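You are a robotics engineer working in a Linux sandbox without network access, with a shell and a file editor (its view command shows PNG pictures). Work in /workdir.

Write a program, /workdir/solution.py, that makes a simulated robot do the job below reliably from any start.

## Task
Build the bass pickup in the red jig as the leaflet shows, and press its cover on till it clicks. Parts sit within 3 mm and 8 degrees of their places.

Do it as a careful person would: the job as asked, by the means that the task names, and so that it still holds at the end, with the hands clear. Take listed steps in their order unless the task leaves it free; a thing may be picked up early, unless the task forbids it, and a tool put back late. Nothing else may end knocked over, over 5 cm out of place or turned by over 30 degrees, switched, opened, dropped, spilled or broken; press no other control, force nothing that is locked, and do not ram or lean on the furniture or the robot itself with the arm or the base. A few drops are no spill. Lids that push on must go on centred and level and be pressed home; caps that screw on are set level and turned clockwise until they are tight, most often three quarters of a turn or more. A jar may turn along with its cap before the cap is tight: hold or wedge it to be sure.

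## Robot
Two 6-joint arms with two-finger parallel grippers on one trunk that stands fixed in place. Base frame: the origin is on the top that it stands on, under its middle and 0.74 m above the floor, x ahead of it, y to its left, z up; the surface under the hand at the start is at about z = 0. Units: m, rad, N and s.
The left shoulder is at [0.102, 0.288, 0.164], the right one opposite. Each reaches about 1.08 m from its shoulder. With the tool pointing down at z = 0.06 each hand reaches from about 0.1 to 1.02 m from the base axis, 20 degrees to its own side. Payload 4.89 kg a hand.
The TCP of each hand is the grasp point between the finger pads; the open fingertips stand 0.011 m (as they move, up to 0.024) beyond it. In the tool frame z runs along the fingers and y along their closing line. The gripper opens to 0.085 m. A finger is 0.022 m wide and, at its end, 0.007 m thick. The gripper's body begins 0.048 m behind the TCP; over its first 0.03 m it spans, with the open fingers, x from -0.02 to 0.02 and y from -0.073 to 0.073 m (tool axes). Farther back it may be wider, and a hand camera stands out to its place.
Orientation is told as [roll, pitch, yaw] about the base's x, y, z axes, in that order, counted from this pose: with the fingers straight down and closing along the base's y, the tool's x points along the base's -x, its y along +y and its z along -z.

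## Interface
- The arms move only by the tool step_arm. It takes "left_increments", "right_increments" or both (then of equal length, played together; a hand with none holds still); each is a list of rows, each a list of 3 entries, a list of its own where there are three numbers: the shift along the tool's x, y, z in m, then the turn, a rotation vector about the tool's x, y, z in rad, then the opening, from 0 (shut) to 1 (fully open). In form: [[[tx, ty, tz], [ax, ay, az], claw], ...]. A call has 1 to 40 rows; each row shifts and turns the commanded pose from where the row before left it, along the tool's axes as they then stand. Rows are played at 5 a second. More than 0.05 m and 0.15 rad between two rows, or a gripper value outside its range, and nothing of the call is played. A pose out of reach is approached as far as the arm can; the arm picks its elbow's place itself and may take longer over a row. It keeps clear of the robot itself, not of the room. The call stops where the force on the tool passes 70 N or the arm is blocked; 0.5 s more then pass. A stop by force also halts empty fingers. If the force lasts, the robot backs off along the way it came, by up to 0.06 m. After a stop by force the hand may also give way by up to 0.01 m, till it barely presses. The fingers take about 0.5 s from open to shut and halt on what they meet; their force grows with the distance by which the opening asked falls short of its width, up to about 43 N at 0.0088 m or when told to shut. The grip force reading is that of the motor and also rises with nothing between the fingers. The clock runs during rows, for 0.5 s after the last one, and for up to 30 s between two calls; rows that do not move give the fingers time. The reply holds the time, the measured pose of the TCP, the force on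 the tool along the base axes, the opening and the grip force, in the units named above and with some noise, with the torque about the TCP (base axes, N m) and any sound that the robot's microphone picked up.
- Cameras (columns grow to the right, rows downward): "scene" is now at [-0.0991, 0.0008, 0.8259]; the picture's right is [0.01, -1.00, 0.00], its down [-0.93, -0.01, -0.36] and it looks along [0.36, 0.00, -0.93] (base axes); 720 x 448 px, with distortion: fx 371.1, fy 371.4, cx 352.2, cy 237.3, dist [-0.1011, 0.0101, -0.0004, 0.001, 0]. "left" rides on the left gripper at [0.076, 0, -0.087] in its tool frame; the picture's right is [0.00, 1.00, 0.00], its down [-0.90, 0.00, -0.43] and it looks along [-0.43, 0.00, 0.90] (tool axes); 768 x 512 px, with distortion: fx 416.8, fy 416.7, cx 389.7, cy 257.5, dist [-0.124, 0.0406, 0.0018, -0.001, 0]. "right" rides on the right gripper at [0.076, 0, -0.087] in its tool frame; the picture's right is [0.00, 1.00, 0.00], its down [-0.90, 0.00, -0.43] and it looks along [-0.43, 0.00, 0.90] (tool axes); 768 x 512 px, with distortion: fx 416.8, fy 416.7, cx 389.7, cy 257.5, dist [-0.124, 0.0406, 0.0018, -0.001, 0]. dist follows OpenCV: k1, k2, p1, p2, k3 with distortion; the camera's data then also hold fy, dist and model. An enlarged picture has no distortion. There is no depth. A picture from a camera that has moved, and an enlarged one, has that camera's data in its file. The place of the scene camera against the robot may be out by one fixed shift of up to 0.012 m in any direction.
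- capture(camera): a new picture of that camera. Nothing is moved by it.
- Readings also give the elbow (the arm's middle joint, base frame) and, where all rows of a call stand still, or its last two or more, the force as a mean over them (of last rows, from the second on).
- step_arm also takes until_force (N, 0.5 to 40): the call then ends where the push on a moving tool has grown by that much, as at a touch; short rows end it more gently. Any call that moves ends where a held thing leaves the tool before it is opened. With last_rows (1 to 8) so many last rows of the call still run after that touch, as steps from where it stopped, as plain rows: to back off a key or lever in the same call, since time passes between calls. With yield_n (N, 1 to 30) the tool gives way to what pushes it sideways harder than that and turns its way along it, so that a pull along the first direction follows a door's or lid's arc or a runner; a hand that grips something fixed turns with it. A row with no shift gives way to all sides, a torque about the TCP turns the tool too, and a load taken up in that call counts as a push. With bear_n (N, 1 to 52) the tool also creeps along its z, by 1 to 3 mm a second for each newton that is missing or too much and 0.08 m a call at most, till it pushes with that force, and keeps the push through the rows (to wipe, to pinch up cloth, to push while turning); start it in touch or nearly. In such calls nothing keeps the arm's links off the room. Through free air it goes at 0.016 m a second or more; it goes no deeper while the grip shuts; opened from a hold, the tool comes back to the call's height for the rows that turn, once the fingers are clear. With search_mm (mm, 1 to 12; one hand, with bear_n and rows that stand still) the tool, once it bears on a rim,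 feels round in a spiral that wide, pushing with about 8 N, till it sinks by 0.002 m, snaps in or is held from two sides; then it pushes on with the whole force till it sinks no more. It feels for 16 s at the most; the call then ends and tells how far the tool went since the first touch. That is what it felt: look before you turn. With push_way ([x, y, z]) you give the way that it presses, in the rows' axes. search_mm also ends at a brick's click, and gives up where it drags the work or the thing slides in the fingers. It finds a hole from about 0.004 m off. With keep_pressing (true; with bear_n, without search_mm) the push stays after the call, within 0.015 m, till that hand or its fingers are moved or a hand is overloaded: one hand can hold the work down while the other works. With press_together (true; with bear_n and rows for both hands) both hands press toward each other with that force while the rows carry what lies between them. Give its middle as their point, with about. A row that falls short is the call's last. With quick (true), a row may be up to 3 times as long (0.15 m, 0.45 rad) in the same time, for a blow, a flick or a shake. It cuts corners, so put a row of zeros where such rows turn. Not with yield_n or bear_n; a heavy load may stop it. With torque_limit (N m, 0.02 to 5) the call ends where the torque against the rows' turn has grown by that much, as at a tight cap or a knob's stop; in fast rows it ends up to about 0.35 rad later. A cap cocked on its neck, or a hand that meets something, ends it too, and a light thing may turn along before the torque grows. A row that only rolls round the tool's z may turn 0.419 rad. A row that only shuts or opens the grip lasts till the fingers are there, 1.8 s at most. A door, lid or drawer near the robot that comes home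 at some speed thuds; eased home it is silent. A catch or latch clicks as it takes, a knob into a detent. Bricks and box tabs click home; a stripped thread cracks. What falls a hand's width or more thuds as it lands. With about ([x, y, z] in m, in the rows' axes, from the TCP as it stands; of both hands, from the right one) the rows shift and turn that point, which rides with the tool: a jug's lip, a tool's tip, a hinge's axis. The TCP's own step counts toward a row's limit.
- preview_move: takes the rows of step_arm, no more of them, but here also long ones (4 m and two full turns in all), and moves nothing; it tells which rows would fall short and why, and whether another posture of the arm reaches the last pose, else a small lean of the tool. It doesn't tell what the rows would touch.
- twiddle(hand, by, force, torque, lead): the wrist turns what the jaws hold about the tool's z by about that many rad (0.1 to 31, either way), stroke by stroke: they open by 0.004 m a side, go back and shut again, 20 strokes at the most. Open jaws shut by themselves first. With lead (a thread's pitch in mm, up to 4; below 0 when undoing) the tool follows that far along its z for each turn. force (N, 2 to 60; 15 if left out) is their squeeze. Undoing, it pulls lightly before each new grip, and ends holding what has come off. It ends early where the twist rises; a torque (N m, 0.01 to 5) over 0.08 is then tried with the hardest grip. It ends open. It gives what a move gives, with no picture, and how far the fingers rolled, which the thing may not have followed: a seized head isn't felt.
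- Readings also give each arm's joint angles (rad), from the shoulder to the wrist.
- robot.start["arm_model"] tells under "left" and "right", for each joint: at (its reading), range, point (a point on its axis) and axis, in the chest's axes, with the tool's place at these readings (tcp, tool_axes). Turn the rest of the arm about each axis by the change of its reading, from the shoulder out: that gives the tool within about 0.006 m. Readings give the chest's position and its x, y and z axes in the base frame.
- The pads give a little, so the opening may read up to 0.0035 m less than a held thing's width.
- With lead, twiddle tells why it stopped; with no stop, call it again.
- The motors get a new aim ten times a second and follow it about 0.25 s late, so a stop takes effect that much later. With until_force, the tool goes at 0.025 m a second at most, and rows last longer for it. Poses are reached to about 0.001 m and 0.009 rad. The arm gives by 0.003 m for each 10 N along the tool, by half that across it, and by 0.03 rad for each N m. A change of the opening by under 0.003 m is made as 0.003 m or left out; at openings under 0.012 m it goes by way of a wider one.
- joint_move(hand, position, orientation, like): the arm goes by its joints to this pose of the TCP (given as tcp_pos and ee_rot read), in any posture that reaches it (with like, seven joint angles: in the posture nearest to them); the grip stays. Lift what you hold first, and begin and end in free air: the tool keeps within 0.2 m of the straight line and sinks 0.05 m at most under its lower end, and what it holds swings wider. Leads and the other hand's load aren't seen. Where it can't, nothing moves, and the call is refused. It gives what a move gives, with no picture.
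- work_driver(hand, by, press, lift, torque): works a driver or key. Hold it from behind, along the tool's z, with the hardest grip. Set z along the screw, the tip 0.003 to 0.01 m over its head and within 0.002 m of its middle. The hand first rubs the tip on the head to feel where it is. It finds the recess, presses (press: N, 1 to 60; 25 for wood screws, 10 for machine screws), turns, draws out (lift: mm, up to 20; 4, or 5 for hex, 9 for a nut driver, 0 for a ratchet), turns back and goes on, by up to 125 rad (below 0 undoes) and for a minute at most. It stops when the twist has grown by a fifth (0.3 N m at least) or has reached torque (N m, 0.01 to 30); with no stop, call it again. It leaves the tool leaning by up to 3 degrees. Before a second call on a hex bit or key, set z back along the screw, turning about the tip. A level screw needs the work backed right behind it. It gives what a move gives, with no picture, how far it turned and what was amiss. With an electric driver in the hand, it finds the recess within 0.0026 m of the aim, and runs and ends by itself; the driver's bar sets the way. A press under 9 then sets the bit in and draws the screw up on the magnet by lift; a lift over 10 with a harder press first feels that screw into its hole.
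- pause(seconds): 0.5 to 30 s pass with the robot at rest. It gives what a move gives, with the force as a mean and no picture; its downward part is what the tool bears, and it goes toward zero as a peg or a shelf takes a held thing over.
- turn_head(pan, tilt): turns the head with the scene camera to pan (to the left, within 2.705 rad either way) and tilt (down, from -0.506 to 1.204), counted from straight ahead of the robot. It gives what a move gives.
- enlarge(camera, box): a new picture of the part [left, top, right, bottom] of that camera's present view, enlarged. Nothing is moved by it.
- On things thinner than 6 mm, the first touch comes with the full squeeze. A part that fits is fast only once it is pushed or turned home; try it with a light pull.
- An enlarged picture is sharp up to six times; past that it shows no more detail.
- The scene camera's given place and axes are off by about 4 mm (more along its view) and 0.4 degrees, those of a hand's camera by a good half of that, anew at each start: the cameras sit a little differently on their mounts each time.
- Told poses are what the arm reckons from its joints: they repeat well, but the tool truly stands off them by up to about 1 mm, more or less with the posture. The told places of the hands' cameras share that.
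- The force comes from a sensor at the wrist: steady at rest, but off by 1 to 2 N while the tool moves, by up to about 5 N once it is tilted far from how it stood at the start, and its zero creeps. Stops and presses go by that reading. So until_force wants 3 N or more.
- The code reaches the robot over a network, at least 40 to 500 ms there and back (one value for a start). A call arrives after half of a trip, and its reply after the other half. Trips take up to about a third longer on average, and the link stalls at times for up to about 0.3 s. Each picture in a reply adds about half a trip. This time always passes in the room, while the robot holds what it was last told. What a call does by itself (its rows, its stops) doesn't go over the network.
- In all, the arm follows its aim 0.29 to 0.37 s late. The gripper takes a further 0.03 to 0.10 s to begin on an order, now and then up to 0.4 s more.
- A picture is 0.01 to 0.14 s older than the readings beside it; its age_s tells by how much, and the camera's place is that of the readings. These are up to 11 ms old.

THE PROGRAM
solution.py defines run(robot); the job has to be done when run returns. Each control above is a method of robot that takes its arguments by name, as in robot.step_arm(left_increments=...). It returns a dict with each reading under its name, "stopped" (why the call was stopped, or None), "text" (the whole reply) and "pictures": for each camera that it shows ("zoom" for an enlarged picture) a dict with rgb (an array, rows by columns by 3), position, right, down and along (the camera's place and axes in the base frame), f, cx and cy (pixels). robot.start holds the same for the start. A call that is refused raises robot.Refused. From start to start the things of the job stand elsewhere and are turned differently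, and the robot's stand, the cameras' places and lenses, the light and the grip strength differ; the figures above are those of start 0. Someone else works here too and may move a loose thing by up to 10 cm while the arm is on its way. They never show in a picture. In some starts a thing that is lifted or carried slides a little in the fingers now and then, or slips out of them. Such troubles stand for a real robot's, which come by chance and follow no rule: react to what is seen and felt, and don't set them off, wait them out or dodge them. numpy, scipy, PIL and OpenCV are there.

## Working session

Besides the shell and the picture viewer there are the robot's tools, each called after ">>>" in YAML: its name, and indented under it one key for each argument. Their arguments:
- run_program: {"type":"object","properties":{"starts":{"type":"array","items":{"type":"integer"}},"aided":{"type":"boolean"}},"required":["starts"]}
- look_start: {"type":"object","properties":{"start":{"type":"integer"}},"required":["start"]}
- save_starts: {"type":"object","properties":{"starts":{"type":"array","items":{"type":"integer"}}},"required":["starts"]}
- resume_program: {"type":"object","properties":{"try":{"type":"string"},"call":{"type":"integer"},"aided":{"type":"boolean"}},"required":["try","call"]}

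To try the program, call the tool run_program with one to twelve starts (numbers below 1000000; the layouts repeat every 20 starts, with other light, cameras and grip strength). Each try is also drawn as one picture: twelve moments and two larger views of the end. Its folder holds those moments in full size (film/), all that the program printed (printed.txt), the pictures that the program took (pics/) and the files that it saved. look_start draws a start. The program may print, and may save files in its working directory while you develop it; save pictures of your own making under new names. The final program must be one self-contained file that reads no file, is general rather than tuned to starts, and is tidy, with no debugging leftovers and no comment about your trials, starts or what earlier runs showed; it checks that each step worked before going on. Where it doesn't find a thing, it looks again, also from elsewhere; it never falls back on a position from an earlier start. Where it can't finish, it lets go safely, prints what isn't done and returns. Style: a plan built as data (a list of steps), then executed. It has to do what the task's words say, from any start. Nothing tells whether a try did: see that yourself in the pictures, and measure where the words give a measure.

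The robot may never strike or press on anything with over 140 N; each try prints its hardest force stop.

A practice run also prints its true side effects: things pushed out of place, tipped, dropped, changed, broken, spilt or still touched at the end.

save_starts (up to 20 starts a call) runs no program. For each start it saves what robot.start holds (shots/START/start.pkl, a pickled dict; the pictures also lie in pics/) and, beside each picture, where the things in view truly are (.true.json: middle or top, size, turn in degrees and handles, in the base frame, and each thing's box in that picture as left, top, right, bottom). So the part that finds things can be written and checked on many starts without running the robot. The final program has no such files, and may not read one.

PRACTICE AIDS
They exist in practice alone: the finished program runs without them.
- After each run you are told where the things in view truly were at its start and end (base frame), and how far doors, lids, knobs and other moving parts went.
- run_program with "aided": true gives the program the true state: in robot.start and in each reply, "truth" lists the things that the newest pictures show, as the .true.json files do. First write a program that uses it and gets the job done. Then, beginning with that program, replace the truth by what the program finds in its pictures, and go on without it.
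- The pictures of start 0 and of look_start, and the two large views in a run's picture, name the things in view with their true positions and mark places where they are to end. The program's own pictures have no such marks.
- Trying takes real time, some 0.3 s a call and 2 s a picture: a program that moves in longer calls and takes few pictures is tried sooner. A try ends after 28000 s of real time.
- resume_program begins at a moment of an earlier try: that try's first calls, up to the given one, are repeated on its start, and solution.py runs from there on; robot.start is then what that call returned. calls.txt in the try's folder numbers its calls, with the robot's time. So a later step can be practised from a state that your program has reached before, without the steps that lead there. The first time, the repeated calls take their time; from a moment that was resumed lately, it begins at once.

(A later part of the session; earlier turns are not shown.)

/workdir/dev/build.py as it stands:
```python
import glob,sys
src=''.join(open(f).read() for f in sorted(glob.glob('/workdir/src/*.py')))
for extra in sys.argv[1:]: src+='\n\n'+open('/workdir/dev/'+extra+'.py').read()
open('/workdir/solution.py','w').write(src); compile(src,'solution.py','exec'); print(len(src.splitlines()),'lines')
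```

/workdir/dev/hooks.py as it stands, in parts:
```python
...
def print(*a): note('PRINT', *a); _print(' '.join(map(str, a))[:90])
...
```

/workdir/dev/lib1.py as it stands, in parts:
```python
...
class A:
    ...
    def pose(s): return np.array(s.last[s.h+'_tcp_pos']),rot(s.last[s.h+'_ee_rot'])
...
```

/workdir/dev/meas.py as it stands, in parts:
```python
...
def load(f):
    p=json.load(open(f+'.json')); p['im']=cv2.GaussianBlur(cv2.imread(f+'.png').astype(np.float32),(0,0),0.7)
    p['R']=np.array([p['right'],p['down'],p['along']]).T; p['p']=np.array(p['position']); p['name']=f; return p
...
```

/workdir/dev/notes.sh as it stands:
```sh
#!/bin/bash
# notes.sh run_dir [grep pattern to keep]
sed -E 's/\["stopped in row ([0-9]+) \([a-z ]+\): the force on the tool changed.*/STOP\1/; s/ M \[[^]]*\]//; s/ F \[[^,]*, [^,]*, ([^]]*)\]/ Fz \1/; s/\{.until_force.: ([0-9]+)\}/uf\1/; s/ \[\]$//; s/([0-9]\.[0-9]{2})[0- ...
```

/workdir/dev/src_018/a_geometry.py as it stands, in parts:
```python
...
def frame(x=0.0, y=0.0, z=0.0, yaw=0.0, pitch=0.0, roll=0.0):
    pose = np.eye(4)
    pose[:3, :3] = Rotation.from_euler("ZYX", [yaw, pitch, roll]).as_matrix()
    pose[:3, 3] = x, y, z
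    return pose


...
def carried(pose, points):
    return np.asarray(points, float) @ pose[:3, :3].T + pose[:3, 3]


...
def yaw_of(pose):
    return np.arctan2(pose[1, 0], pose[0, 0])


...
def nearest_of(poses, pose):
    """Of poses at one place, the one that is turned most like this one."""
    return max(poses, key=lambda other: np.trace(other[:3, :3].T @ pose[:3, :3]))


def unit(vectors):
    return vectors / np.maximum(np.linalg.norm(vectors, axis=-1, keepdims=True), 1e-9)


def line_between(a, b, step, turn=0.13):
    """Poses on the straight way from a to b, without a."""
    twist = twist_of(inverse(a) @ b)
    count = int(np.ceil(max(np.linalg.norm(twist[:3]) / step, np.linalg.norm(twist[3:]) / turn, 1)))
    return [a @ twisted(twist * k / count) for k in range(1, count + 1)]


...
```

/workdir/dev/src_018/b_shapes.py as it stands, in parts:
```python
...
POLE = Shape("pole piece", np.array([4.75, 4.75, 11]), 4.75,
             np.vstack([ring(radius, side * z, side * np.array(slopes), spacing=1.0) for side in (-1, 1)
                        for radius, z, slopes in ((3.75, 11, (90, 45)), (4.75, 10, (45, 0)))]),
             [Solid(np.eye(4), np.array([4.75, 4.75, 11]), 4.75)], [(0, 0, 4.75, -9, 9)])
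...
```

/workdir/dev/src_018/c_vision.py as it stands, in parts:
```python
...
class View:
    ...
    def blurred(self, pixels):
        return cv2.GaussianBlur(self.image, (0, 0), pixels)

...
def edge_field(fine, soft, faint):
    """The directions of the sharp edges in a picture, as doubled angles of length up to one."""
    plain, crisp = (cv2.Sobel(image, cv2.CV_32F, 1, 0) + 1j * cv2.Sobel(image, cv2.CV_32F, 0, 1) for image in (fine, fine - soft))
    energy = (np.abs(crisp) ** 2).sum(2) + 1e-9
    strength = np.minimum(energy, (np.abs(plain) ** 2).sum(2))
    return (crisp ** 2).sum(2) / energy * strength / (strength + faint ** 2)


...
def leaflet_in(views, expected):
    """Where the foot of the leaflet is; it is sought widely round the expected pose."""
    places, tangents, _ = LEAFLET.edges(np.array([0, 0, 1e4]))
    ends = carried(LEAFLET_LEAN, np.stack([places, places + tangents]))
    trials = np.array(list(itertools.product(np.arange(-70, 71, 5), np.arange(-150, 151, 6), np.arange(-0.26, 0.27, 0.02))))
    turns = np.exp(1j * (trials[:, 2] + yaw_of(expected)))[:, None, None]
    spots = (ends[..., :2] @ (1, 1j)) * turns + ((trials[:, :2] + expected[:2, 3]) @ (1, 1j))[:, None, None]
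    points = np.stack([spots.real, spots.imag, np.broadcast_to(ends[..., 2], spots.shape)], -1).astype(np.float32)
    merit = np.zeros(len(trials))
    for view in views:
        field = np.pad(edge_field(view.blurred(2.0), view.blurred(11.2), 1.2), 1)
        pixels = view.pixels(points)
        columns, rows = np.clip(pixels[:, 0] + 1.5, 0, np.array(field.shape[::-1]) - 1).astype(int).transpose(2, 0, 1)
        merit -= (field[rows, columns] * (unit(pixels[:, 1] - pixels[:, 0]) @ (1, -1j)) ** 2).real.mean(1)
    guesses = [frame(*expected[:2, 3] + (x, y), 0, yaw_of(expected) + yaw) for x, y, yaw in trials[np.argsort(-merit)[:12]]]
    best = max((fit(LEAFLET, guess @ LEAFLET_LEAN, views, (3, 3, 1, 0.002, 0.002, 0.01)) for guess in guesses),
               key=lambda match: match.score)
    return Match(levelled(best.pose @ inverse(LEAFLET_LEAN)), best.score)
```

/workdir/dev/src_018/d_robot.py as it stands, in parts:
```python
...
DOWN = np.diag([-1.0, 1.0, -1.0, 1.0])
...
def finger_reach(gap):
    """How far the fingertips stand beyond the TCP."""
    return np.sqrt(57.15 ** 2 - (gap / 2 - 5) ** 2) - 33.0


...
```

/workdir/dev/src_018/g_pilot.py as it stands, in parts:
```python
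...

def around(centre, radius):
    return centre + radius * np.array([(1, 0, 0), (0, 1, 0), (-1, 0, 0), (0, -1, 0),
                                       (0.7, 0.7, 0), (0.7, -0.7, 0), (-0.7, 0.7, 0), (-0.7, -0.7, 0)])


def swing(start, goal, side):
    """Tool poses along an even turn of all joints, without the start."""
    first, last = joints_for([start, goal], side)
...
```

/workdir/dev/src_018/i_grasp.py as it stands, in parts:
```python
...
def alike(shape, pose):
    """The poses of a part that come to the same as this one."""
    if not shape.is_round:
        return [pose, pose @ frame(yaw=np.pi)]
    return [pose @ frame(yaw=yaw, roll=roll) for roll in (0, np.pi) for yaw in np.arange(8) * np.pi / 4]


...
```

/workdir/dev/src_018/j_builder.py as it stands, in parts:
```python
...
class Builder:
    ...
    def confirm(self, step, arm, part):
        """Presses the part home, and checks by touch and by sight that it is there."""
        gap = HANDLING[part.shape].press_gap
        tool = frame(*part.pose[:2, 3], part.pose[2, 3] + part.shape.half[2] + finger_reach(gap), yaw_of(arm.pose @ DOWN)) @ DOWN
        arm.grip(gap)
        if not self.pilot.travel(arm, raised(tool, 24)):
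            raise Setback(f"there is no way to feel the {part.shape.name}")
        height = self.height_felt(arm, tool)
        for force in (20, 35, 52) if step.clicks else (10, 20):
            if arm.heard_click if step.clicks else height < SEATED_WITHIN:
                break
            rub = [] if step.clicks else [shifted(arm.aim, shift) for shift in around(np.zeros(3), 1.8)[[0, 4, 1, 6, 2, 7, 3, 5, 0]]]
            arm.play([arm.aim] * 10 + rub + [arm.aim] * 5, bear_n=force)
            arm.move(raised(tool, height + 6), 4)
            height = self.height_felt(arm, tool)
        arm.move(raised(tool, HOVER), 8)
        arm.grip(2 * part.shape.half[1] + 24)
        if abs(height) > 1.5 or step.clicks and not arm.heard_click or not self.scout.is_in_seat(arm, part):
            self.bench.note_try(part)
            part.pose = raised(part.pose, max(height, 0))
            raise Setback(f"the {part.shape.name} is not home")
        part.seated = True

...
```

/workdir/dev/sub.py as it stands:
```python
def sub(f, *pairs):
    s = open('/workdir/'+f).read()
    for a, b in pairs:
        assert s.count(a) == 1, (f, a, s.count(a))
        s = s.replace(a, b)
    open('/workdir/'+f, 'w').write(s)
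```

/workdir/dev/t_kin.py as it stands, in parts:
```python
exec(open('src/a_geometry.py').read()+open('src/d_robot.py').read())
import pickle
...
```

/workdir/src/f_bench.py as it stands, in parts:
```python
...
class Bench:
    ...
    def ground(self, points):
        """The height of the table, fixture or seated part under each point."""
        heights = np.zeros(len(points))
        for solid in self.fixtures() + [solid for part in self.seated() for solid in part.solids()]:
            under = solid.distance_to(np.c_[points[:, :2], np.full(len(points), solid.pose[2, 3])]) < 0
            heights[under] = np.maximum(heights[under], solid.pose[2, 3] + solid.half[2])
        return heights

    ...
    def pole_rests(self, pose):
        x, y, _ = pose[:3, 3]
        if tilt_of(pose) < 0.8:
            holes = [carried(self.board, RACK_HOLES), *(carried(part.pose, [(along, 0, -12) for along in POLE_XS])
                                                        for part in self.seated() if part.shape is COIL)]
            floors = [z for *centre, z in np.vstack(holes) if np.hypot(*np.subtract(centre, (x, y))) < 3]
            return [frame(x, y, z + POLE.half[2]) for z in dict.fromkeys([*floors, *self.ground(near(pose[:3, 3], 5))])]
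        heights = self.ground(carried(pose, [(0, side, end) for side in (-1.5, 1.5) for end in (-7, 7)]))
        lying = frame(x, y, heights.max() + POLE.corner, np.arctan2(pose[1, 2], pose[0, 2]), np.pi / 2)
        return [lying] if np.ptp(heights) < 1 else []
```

```bash
cd /workdir && PYTHONPATH=dev python3 - <<'E'
from sub import sub
sub('src/f_bench.py',
('''            return [frame(x, y, z + POLE.half[2]) for z in dict.fromkeys([*floors, *self.ground(near(pose[:3, 3], 5))])]
''','''            return [frame(x, y, z + POLE.half[2]) for z in dict.fromkeys([*floors, *self.ground(around(pose[:3, 3], 4))])]
'''))
sub('src/g_pilot.py',
('''def around(centre, radius):
    return centre + radius * np.array([(1, 0, 0), (0, 1, 0), (-1, 0, 0), (0, -1, 0),
                                       (0.7, 0.7, 0), (0.7, -0.7, 0), (-0.7, 0.7, 0), (-0.7, -0.7, 0)])


''',''))
sub('src/a_geometry.py',
('''def line_between(''','''def around(centre, radius):
    """Eight points in turn on a level circle."""
    angles = np.arange(8) * np.pi / 4
    return centre + radius * np.c_[np.cos(angles), np.sin(angles), 0 * angles]


def line_between('''))
sub('src/j_builder.py',
('''        tool = frame(*part.pose[:2, 3], part.pose[2, 3] + part.shape.half[2] + finger_reach(gap), yaw_of(arm.pose @ DOWN)) @ DOWN
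''','''        hand = arm.pose @ DOWN
        heading = yaw_of(hand if part.shape.is_round else nearest_of(alike(part.shape, part.pose), hand))
        tool = frame(*part.pose[:2, 3], part.pose[2, 3] + part.shape.half[2] + finger_reach(gap), heading) @ DOWN
'''),
('around(np.zeros(3), 1.8)[[0, 4, 1, 6, 2, 7, 3, 5, 0]]]','around(np.zeros(3), 1.8)]'))
sub('src/c_vision.py',
('''    trials = np.array(list(itertools.product(np.arange(-70, 71, 5), np.arange(-150, 151, 6), np.arange(-0.26, 0.27, 0.02))))
    turns = np.exp(1j * (trials[:, 2] + yaw_of(expected)))[:, None, None]
    spots = (ends[..., :2] @ (1, 1j)) * turns + ((trials[:, :2] + expected[:2, 3]) @ (1, 1j))[:, None, None]
    points = np.stack([spots.real, spots.imag, np.broadcast_to(ends[..., 2], spots.shape)], -1).astype(np.float32)
    merit = np.zeros(len(trials))
    for view in views:
        field = np.pad(edge_field(view.blurred(2.0), view.blurred(11.2), 1.2), 1)
        pixels = view.pixels(points)
        columns, rows = np.clip(pixels[:, 0] + 1.5, 0, np.array(field.shape[::-1]) - 1).astype(int).transpose(2, 0, 1)
        merit -= (field[rows, columns] * (unit(pixels[:, 1] - pixels[:, 0]) @ (1, -1j)) ** 2).real.mean(1)
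    guesses = [frame(*expected[:2, 3] + (x, y), 0, yaw_of(expected) + yaw) for x, y, yaw in trials[np.argsort(-merit)[:12]]]
''','''    feet = np.array(list(itertools.product(range(-70, 71, 5), range(-150, 151, 6), (0,)))) + expected[:3, 3] * (1, 1, 0)
    fields = [np.pad(edge_field(view.blurred(2.0), view.blurred(11.2), 1.2), 1) for view in views]
    trials = []
    for yaw in yaw_of(expected) + np.arange(-0.26, 0.27, 0.02):
        points, merits = carried(frame(yaw=yaw), ends) + feet[:, None, None], np.zeros(len(feet))
        for view, edges in zip(views, fields):
            pixels = view.pixels(points)
            columns, rows = np.clip(pixels[:, 0] + 1.5, 0, np.array(edges.shape[::-1]) - 1).astype(int).transpose(2, 0, 1)
            merits -= (edges[rows, columns] * (unit(pixels[:, 1] - pixels[:, 0]) @ (1, -1j)) ** 2).real.mean(1)
        trials += [(merit, *foot, yaw) for merit, foot in zip(merits, feet)]
    guesses = [frame(*place) for _, *place in sorted(trials, reverse=True)[:12]]
'''))
E
cat /tmp/mem.py; cat dev/load.py; cat dev/t_scan.py | head -40
```

```text
exec(open('/workdir/dev/load.py').read())
import resource
r=Run('/workdir/runs/018_start2'); print(resource.getrusage(0).ru_maxrss/1e3)
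vs=[r.view(1),r.view(2)]; t=time.time(); m=leaflet_in(vs,frame(330,40,16,np.pi/2)@frame(70,-150,-16)); print(six(m.pose),m.score,time.time()-t,resource.getrusage(0).ru_maxrss/1e3)
import glob,json,os,pickle,sys,time
for _f in sorted(glob.glob('/workdir/src/*.py')): exec(compile(open(_f).read(),_f,'exec'))
sys.path.insert(0,'/workdir/dev'); from mont import mont
np.set_printoptions(precision=2,suppress=True,linewidth=200)
def pic(f):
    p=json.load(open(f+'.json')); p['rgb']=cv2.imread(f+'.png')[...,::-1]; return p
def view_of(f,err=np.eye(4),gap=85.2,off=np.zeros(3)):
    v=View(pic(f),off,err,[]); T=v.told@inverse(LENS); v.blinds=[Solid(T@s.pose,s.half+2) for s in fingers(gap)]; v.name=f; return v
def six(p): return np.r_[p[:3,3],np.degrees(Rotation.from_matrix(p[:3,:3]).as_euler('ZYX'))]
def bgr(v): return np.ascontiguousarray(np.clip(v.image**2-8,0,255).astype(np.uint8)[...,::-1])
def overlay(v,shape,pose,im=None,col=(0,255,0),hiders=(),r=18):
    im=bgr(v) if im is None else im
    P,_,w=shape.edges(carried(inverse(pose),v.eye)); P=carried(pose,P[w>0])
    for u in v.pixels(P[v.shows(P,hiders)]): cv2.circle(im,(int(u[0]*16),int(u[1]*16)),r,col,-1,16,4)
    return im
LAY=json.load(open('/workdir/dev/layouts.json'))
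SH={'brass baseplate':PLATE,'maple spacer':SPACER,'alnico bar':BAR,'wound coil':COIL,'pole piece':POLE,'pickup cover':COVER}
SHN={s.name:s for s in (JIG,LEAFLET,PLATE_PINS,*SH.values())}
class Run:
    def __init__(s,d):
        s.d=d; s.log=pickle.load(open(d+'/log.pkl','rb')); s.start=int(d.split('start')[-1])
        s.files=sorted(glob.glob(d+'/pics/*_zoom.png'),key=lambda f:int(os.path.basename(f).split('_')[0])); s.c={}
        s.files=s.files[len(s.files)-len(s.log['views']):]
    def view(s,i):
        m=s.log['views'][i]
        v=View(pic(s.files[i][:-4]),m['offset'],m['err'],[Solid(m['tool']@b.pose,b.half+1.2) for b in fingers(round(m['gap']))]); v.index=i; v.meta=m
        return v
    def truth(s): return [(SH[t['name']],np.array(t['centre'])*1e3,t) for t in LAY[str(s.start%20)] if t['name'] in SH]
SURVEYS=sorted(glob.glob('/workdir/runs/01[234]_start*'))
exec(open('dev/load.py').read())
from multiprocessing import Pool
import types
def job(d):
    cv2.setNumThreads(1); t0=time.time()
    r=Run(d); b=Bench(r.log['jig'],r.log['jig'],r.log['leaflet']); T=r.truth(); sc=Scout(types.SimpleNamespace(bench=b))
    for c,i in r.log['cells']: sc.scan(r.view(i),c,95,list(STOCK))
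    o=d[-2:]+' %.0fs '%(time.time()-t0)+' '.join(str(len(b.loose(s))) for s in STOCK); used=set(); errs=[]
    for sh,c,t in T:
        P=[p for p in b.parts if p.shape is sh and np.linalg.norm(p.pose[:3,3]-c-(0,0,-9*(sh is PLATE)))<4]
        if not P: o+=f'\n   MISSED {sh.name} {c} tilt {t["tilt"]}'; continue
        used.add(P[0]); tl=np.degrees(tilt_of(P[0].pose))
        if abs(tl-t['tilt'])>2 or 2<t['tilt']<80: o+=f'\n   tilt {sh.name} {tl:.0f} vs {t["tilt"]} {P[0].pose[:3,3]-c} {P[0].score:.2f}'
    for p in b.parts:
        if p not in used and (p.shape is not POLE or p.score<0.55 or tilt_of(p.pose)>.5): o+=f'\n   extra {p.shape.name} {six(p.pose)} {p.score:.2f}'
    return o
if __name__=='__main__':
    with Pool(2) as p: print('\n'.join(p.map(job,[d for d in SURVEYS if len(sys.argv)<2 or d[-2:] in sys.argv[1:]])))
```

```bash
cd /workdir && W=190 dev/notes.sh runs/018_start4 | sed -n '/STEP baseplate/,/STEP left/p' | head -70; echo; W=190 dev/notes.sh runs/018_start16 | grep -B8 -A14 "met something" | head -40
```

```text
 103  223.5 ==== STEP baseplate into the jig
 109  237.6 approach True v25 baseplate [325.02,215.9,18.41,89.67,-0.06,0.0] 0.76 left w27 open39 tilt0 hold[-40.0,0.0,28.76]
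 111  241.8   call uf4 z 0.05 Fz 0.0 gap 0.0396
 114  247.3 take gap 26.7
 117  251.1   fit 278 v 26 follow_jig jig 0.87 [0.2,0.18,0.11,-0.02,0.0,-0.15]
 118  251.1   fit 279 v 27 refit_load baseplate 0.76 [-0.24,0.63,-0.28,0.11,-0.38,-0.64]
 118  251.1   fit 280 v 27 refit_load baseplate 0.84 [-0.64,-0.04,-0.12,0.07,-0.25,-0.84]
 118  251.1   fit 281 v 27 refit_load baseplate 0.72 [-0.14,0.02,-1.25,0.05,0.69,-0.75]
 118  251.1   fit 282 v 27 refit_load baseplate 0.87 [-0.95,-0.06,0.17,0.1,-0.4,-0.87]
 120  256.6   call uf3 z 0.0519 Fz 0.3 gap 0.0267
 125  267.7   call uf4 z 0.0486 Fz 1.1 gap 0.0215 STOP12
 125  267.7 height_felt 2.1
 126  273.5   call {'bear_n': 10} z 0.0482 Fz 10.0 gap 0.0215
 128  276.7   call uf4 z 0.0486 Fz 1.0 gap 0.0215 STOP4
 128  276.7 height_felt 2.1
 129  282.6   call {'bear_n': 20} z 0.048 Fz 20.9 gap 0.0221
 131  285.6   call uf4 z 0.0486 Fz 0.9 gap 0.0215 STOP3
 131  285.6 height_felt 2.1
 133  289.6 confirm SETBACK the baseplate is not home
 133  289.6 PRINT baseplate into the jig: the baseplate is not home
 138  296.5   fit 283 v 28 check_jig jig 0.82 [0.28,0.03,0.06,0.0,0.0,-0.02]
 141  300.3 search [330.  40.  16.] (110,) v29
 145  307.7 approach True v30 baseplate [330.71,37.49,22.47,89.85,1.29,-0.58] 0.73 left w27 open39 tilt1 hold[-40.0,0.0,28.76]
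 147  311.9   call uf4 z 0.0552 Fz 0.3 gap 0.0389
 150  317.2 take gap 26.7
 152  318.6   fit 300 v 31 follow_jig jig 0.86 [0.01,-0.22,0.08,-0.02,-0.01,0.09]
 153  318.6   fit 301 v 32 refit_load baseplate 0.79 [-0.22,0.27,-0.14,-0.03,0.16,-0.26]
 153  318.6   fit 302 v 32 refit_load baseplate 0.79 [-0.25,0.02,-0.1,-0.04,0.13,-0.32]
 153  318.6   fit 303 v 32 refit_load baseplate 0.80 [-0.14,0.01,-0.24,-0.04,0.2,-0.33]
 153  318.6   fit 304 v 32 refit_load baseplate 0.75 [-1.14,-0.06,0.1,-0.07,0.61,-0.5]
 155  324.4   call uf3 z 0.0514 Fz -0.7 gap 0.0267 STOP6
 158  329.3   call uf3 z 0.0526 Fz -1.0 gap 0.0267 STOP5
 161  334.4   call uf3 z 0.0507 Fz 0.4 gap 0.0267
 166  345.7   call uf4 z 0.0472 Fz 1.1 gap 0.0215 STOP12
 166  345.7 height_felt 0.7
 169  349.7   fit 305 v 33 follow_jig jig 0.86 [-0.07,0.12,-0.07,-0.09,-0.0,-0.08]
 170  349.7   fit 306 v 34 is_in_seat baseplate's pins 0.72 [-0.1,0.34,-0.04,-0.01,0.0,0.4]
 170  349.7 is_in_seat True
 170  349.7 ==== STEP left spacer onto its pins

 209  347.4   call uf4 z 0.0526 Fz 1.4 gap 0.0 STOP12
 209  347.4 height_felt 0.22
 212  351.1   fit 305 v 43 follow_jig jig 0.85 [0.3,-0.06,0.02,-0.07,-0.0,0.01]
 213  351.1   fit 306 v 44 is_in_seat alnico bar 0.84 [-0.38,-0.46,0.01,0.01,0.0,0.18]
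 213  351.1 is_in_seat True
 213  351.1 ==== STEP front coil onto its pins
 219  365.3 approach True v45 coil [332.33,-164.58,15.09,84.74,-0.01,-0.0] 0.79 right w23 open26.5 tilt0 hold[0.0,0.0,20.78]
 221  368.9   call uf4 z 0.0415 Fz -0.5 gap 0.0269 STOP4
 221  368.9 take SETBACK the fingers met something on their way to the coil
 221  368.9 fetch SETBACK the fingers met something on their way to the coil
 221  368.9 PRINT front coil onto its pins: the fingers met something on their way to the coil
 226  377.6   fit 316 v 46 check_jig jig 0.87 [-0.42,-0.29,0.01,0.01,0.0,0.2]
 229  381.2 search [ 333. -164.   16.] (110,) v47
 233  388.2 approach True v48 coil [414.48,-135.72,15.02,90.12,-0.0,0.0] 0.83 right w23 open35 tilt0 hold[0.0,0.0,20.78]
 235  391.6   call uf4 z 0.0389 Fz -0.1 gap 0.0347
 238  396.0 take gap 22.7
 241  399.5   fit 344 v 49 follow_jig jig 0.85 [0.52,0.06,0.18,-0.02,-0.02,-0.07]
 242  399.5   fit 345 v 50 refit_load coil 0.83 [-0.23,0.42,-0.26,0.01,-0.44,0.02]
 242  399.5   fit 346 v 50 refit_load coil 0.82 [-0.23,0.0,-0.26,0.0,-0.44,0.02]
 242  399.5   fit 347 v 50 refit_load coil 0.83 [-0.01,-0.0,-0.59,0.0,-0.29,0.01]
 242  399.5   fit 348 v 50 refit_load coil 0.82 [-0.31,0.0,-0.13,0.0,-0.6,0.02]
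 242  399.5   fit 349 v 50 line_up baseplate's pins 0.51 [-0.07,-0.38,-0.01,0.0,-0.0,-0.05]
 244  403.2   call uf3 z 0.0657 Fz -1.6 gap 0.0227
 245  404.7   call uf8 z 0.0559 Fz 0.8 gap 0.0227
 250  413.8   call uf4 z 0.0648 Fz 0.3 gap 0.0 STOP12
```

```bash
cd /workdir && export OMP_NUM_THREADS=1 OPENBLAS_NUM_THREADS=1; python3 /tmp/mem.py; grep -m1 -n "find_leaflet\|leaflet" runs/018_start2/notes.txt; python3 - <<'E'
import pickle
l=pickle.load(open('/workdir/runs/018_start2/log.pkl','rb'))
st=pickle.loads(next(iter(l['states'].values()))); print(st['leaflet'])
E
python3 dev/t_scan.py 21 24 27 28 2>&1 | tail -20
```

```text
98.928
[481.35  88.51  -0.5   91.03   0.     0.  ] 0.5413160937442287 1.416306734085083 206.552
[[-1.79704513e-02 -9.99838518e-01  0.00000000e+00  4.81362104e+02]
 [ 9.99838518e-01 -1.79704513e-02  0.00000000e+00  8.85489520e+01]
 [ 0.00000000e+00  0.00000000e+00  1.00000000e+00 -5.04823021e-01]
 [ 0.00000000e+00  0.00000000e+00  0.00000000e+00  1.00000000e+00]]
21 14s 1 2 1 2 8 1
24 14s 1 2 1 2 8 1
   tilt coil 17 vs 17 [ 0.21  0.48 -0.38] 0.87
27 13s 1 2 1 2 10 1
   tilt coil 11 vs 10 [-0.77 -1.64 -0.71] 0.71
   MISSED pole piece [ 116. -181.    5.] tilt 90
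   extra spacer [141.96 313.87  20.03  -0.1    0.01   0.  ] 0.82
   extra pole piece [ 120.28 -182.38    4.8    86.91   90.     -2.85] 0.53
   extra pole piece [152.1  -29.83  28.99  -0.    -0.    -0.  ] 0.51
   extra pole piece [ 335.39 -104.59   13.75 -178.83   89.99 -179.49] 0.44
28 13s 1 2 1 2 8 1
   tilt coil 9 vs 9 [-0.66  0.85 -0.02] 0.72
   extra spacer [242.31 215.05  20.01   0.08   0.     0.  ] 0.83
```

```bash
cd /workdir && python3 dev/build.py hooks
```

```text
1750 lines
```

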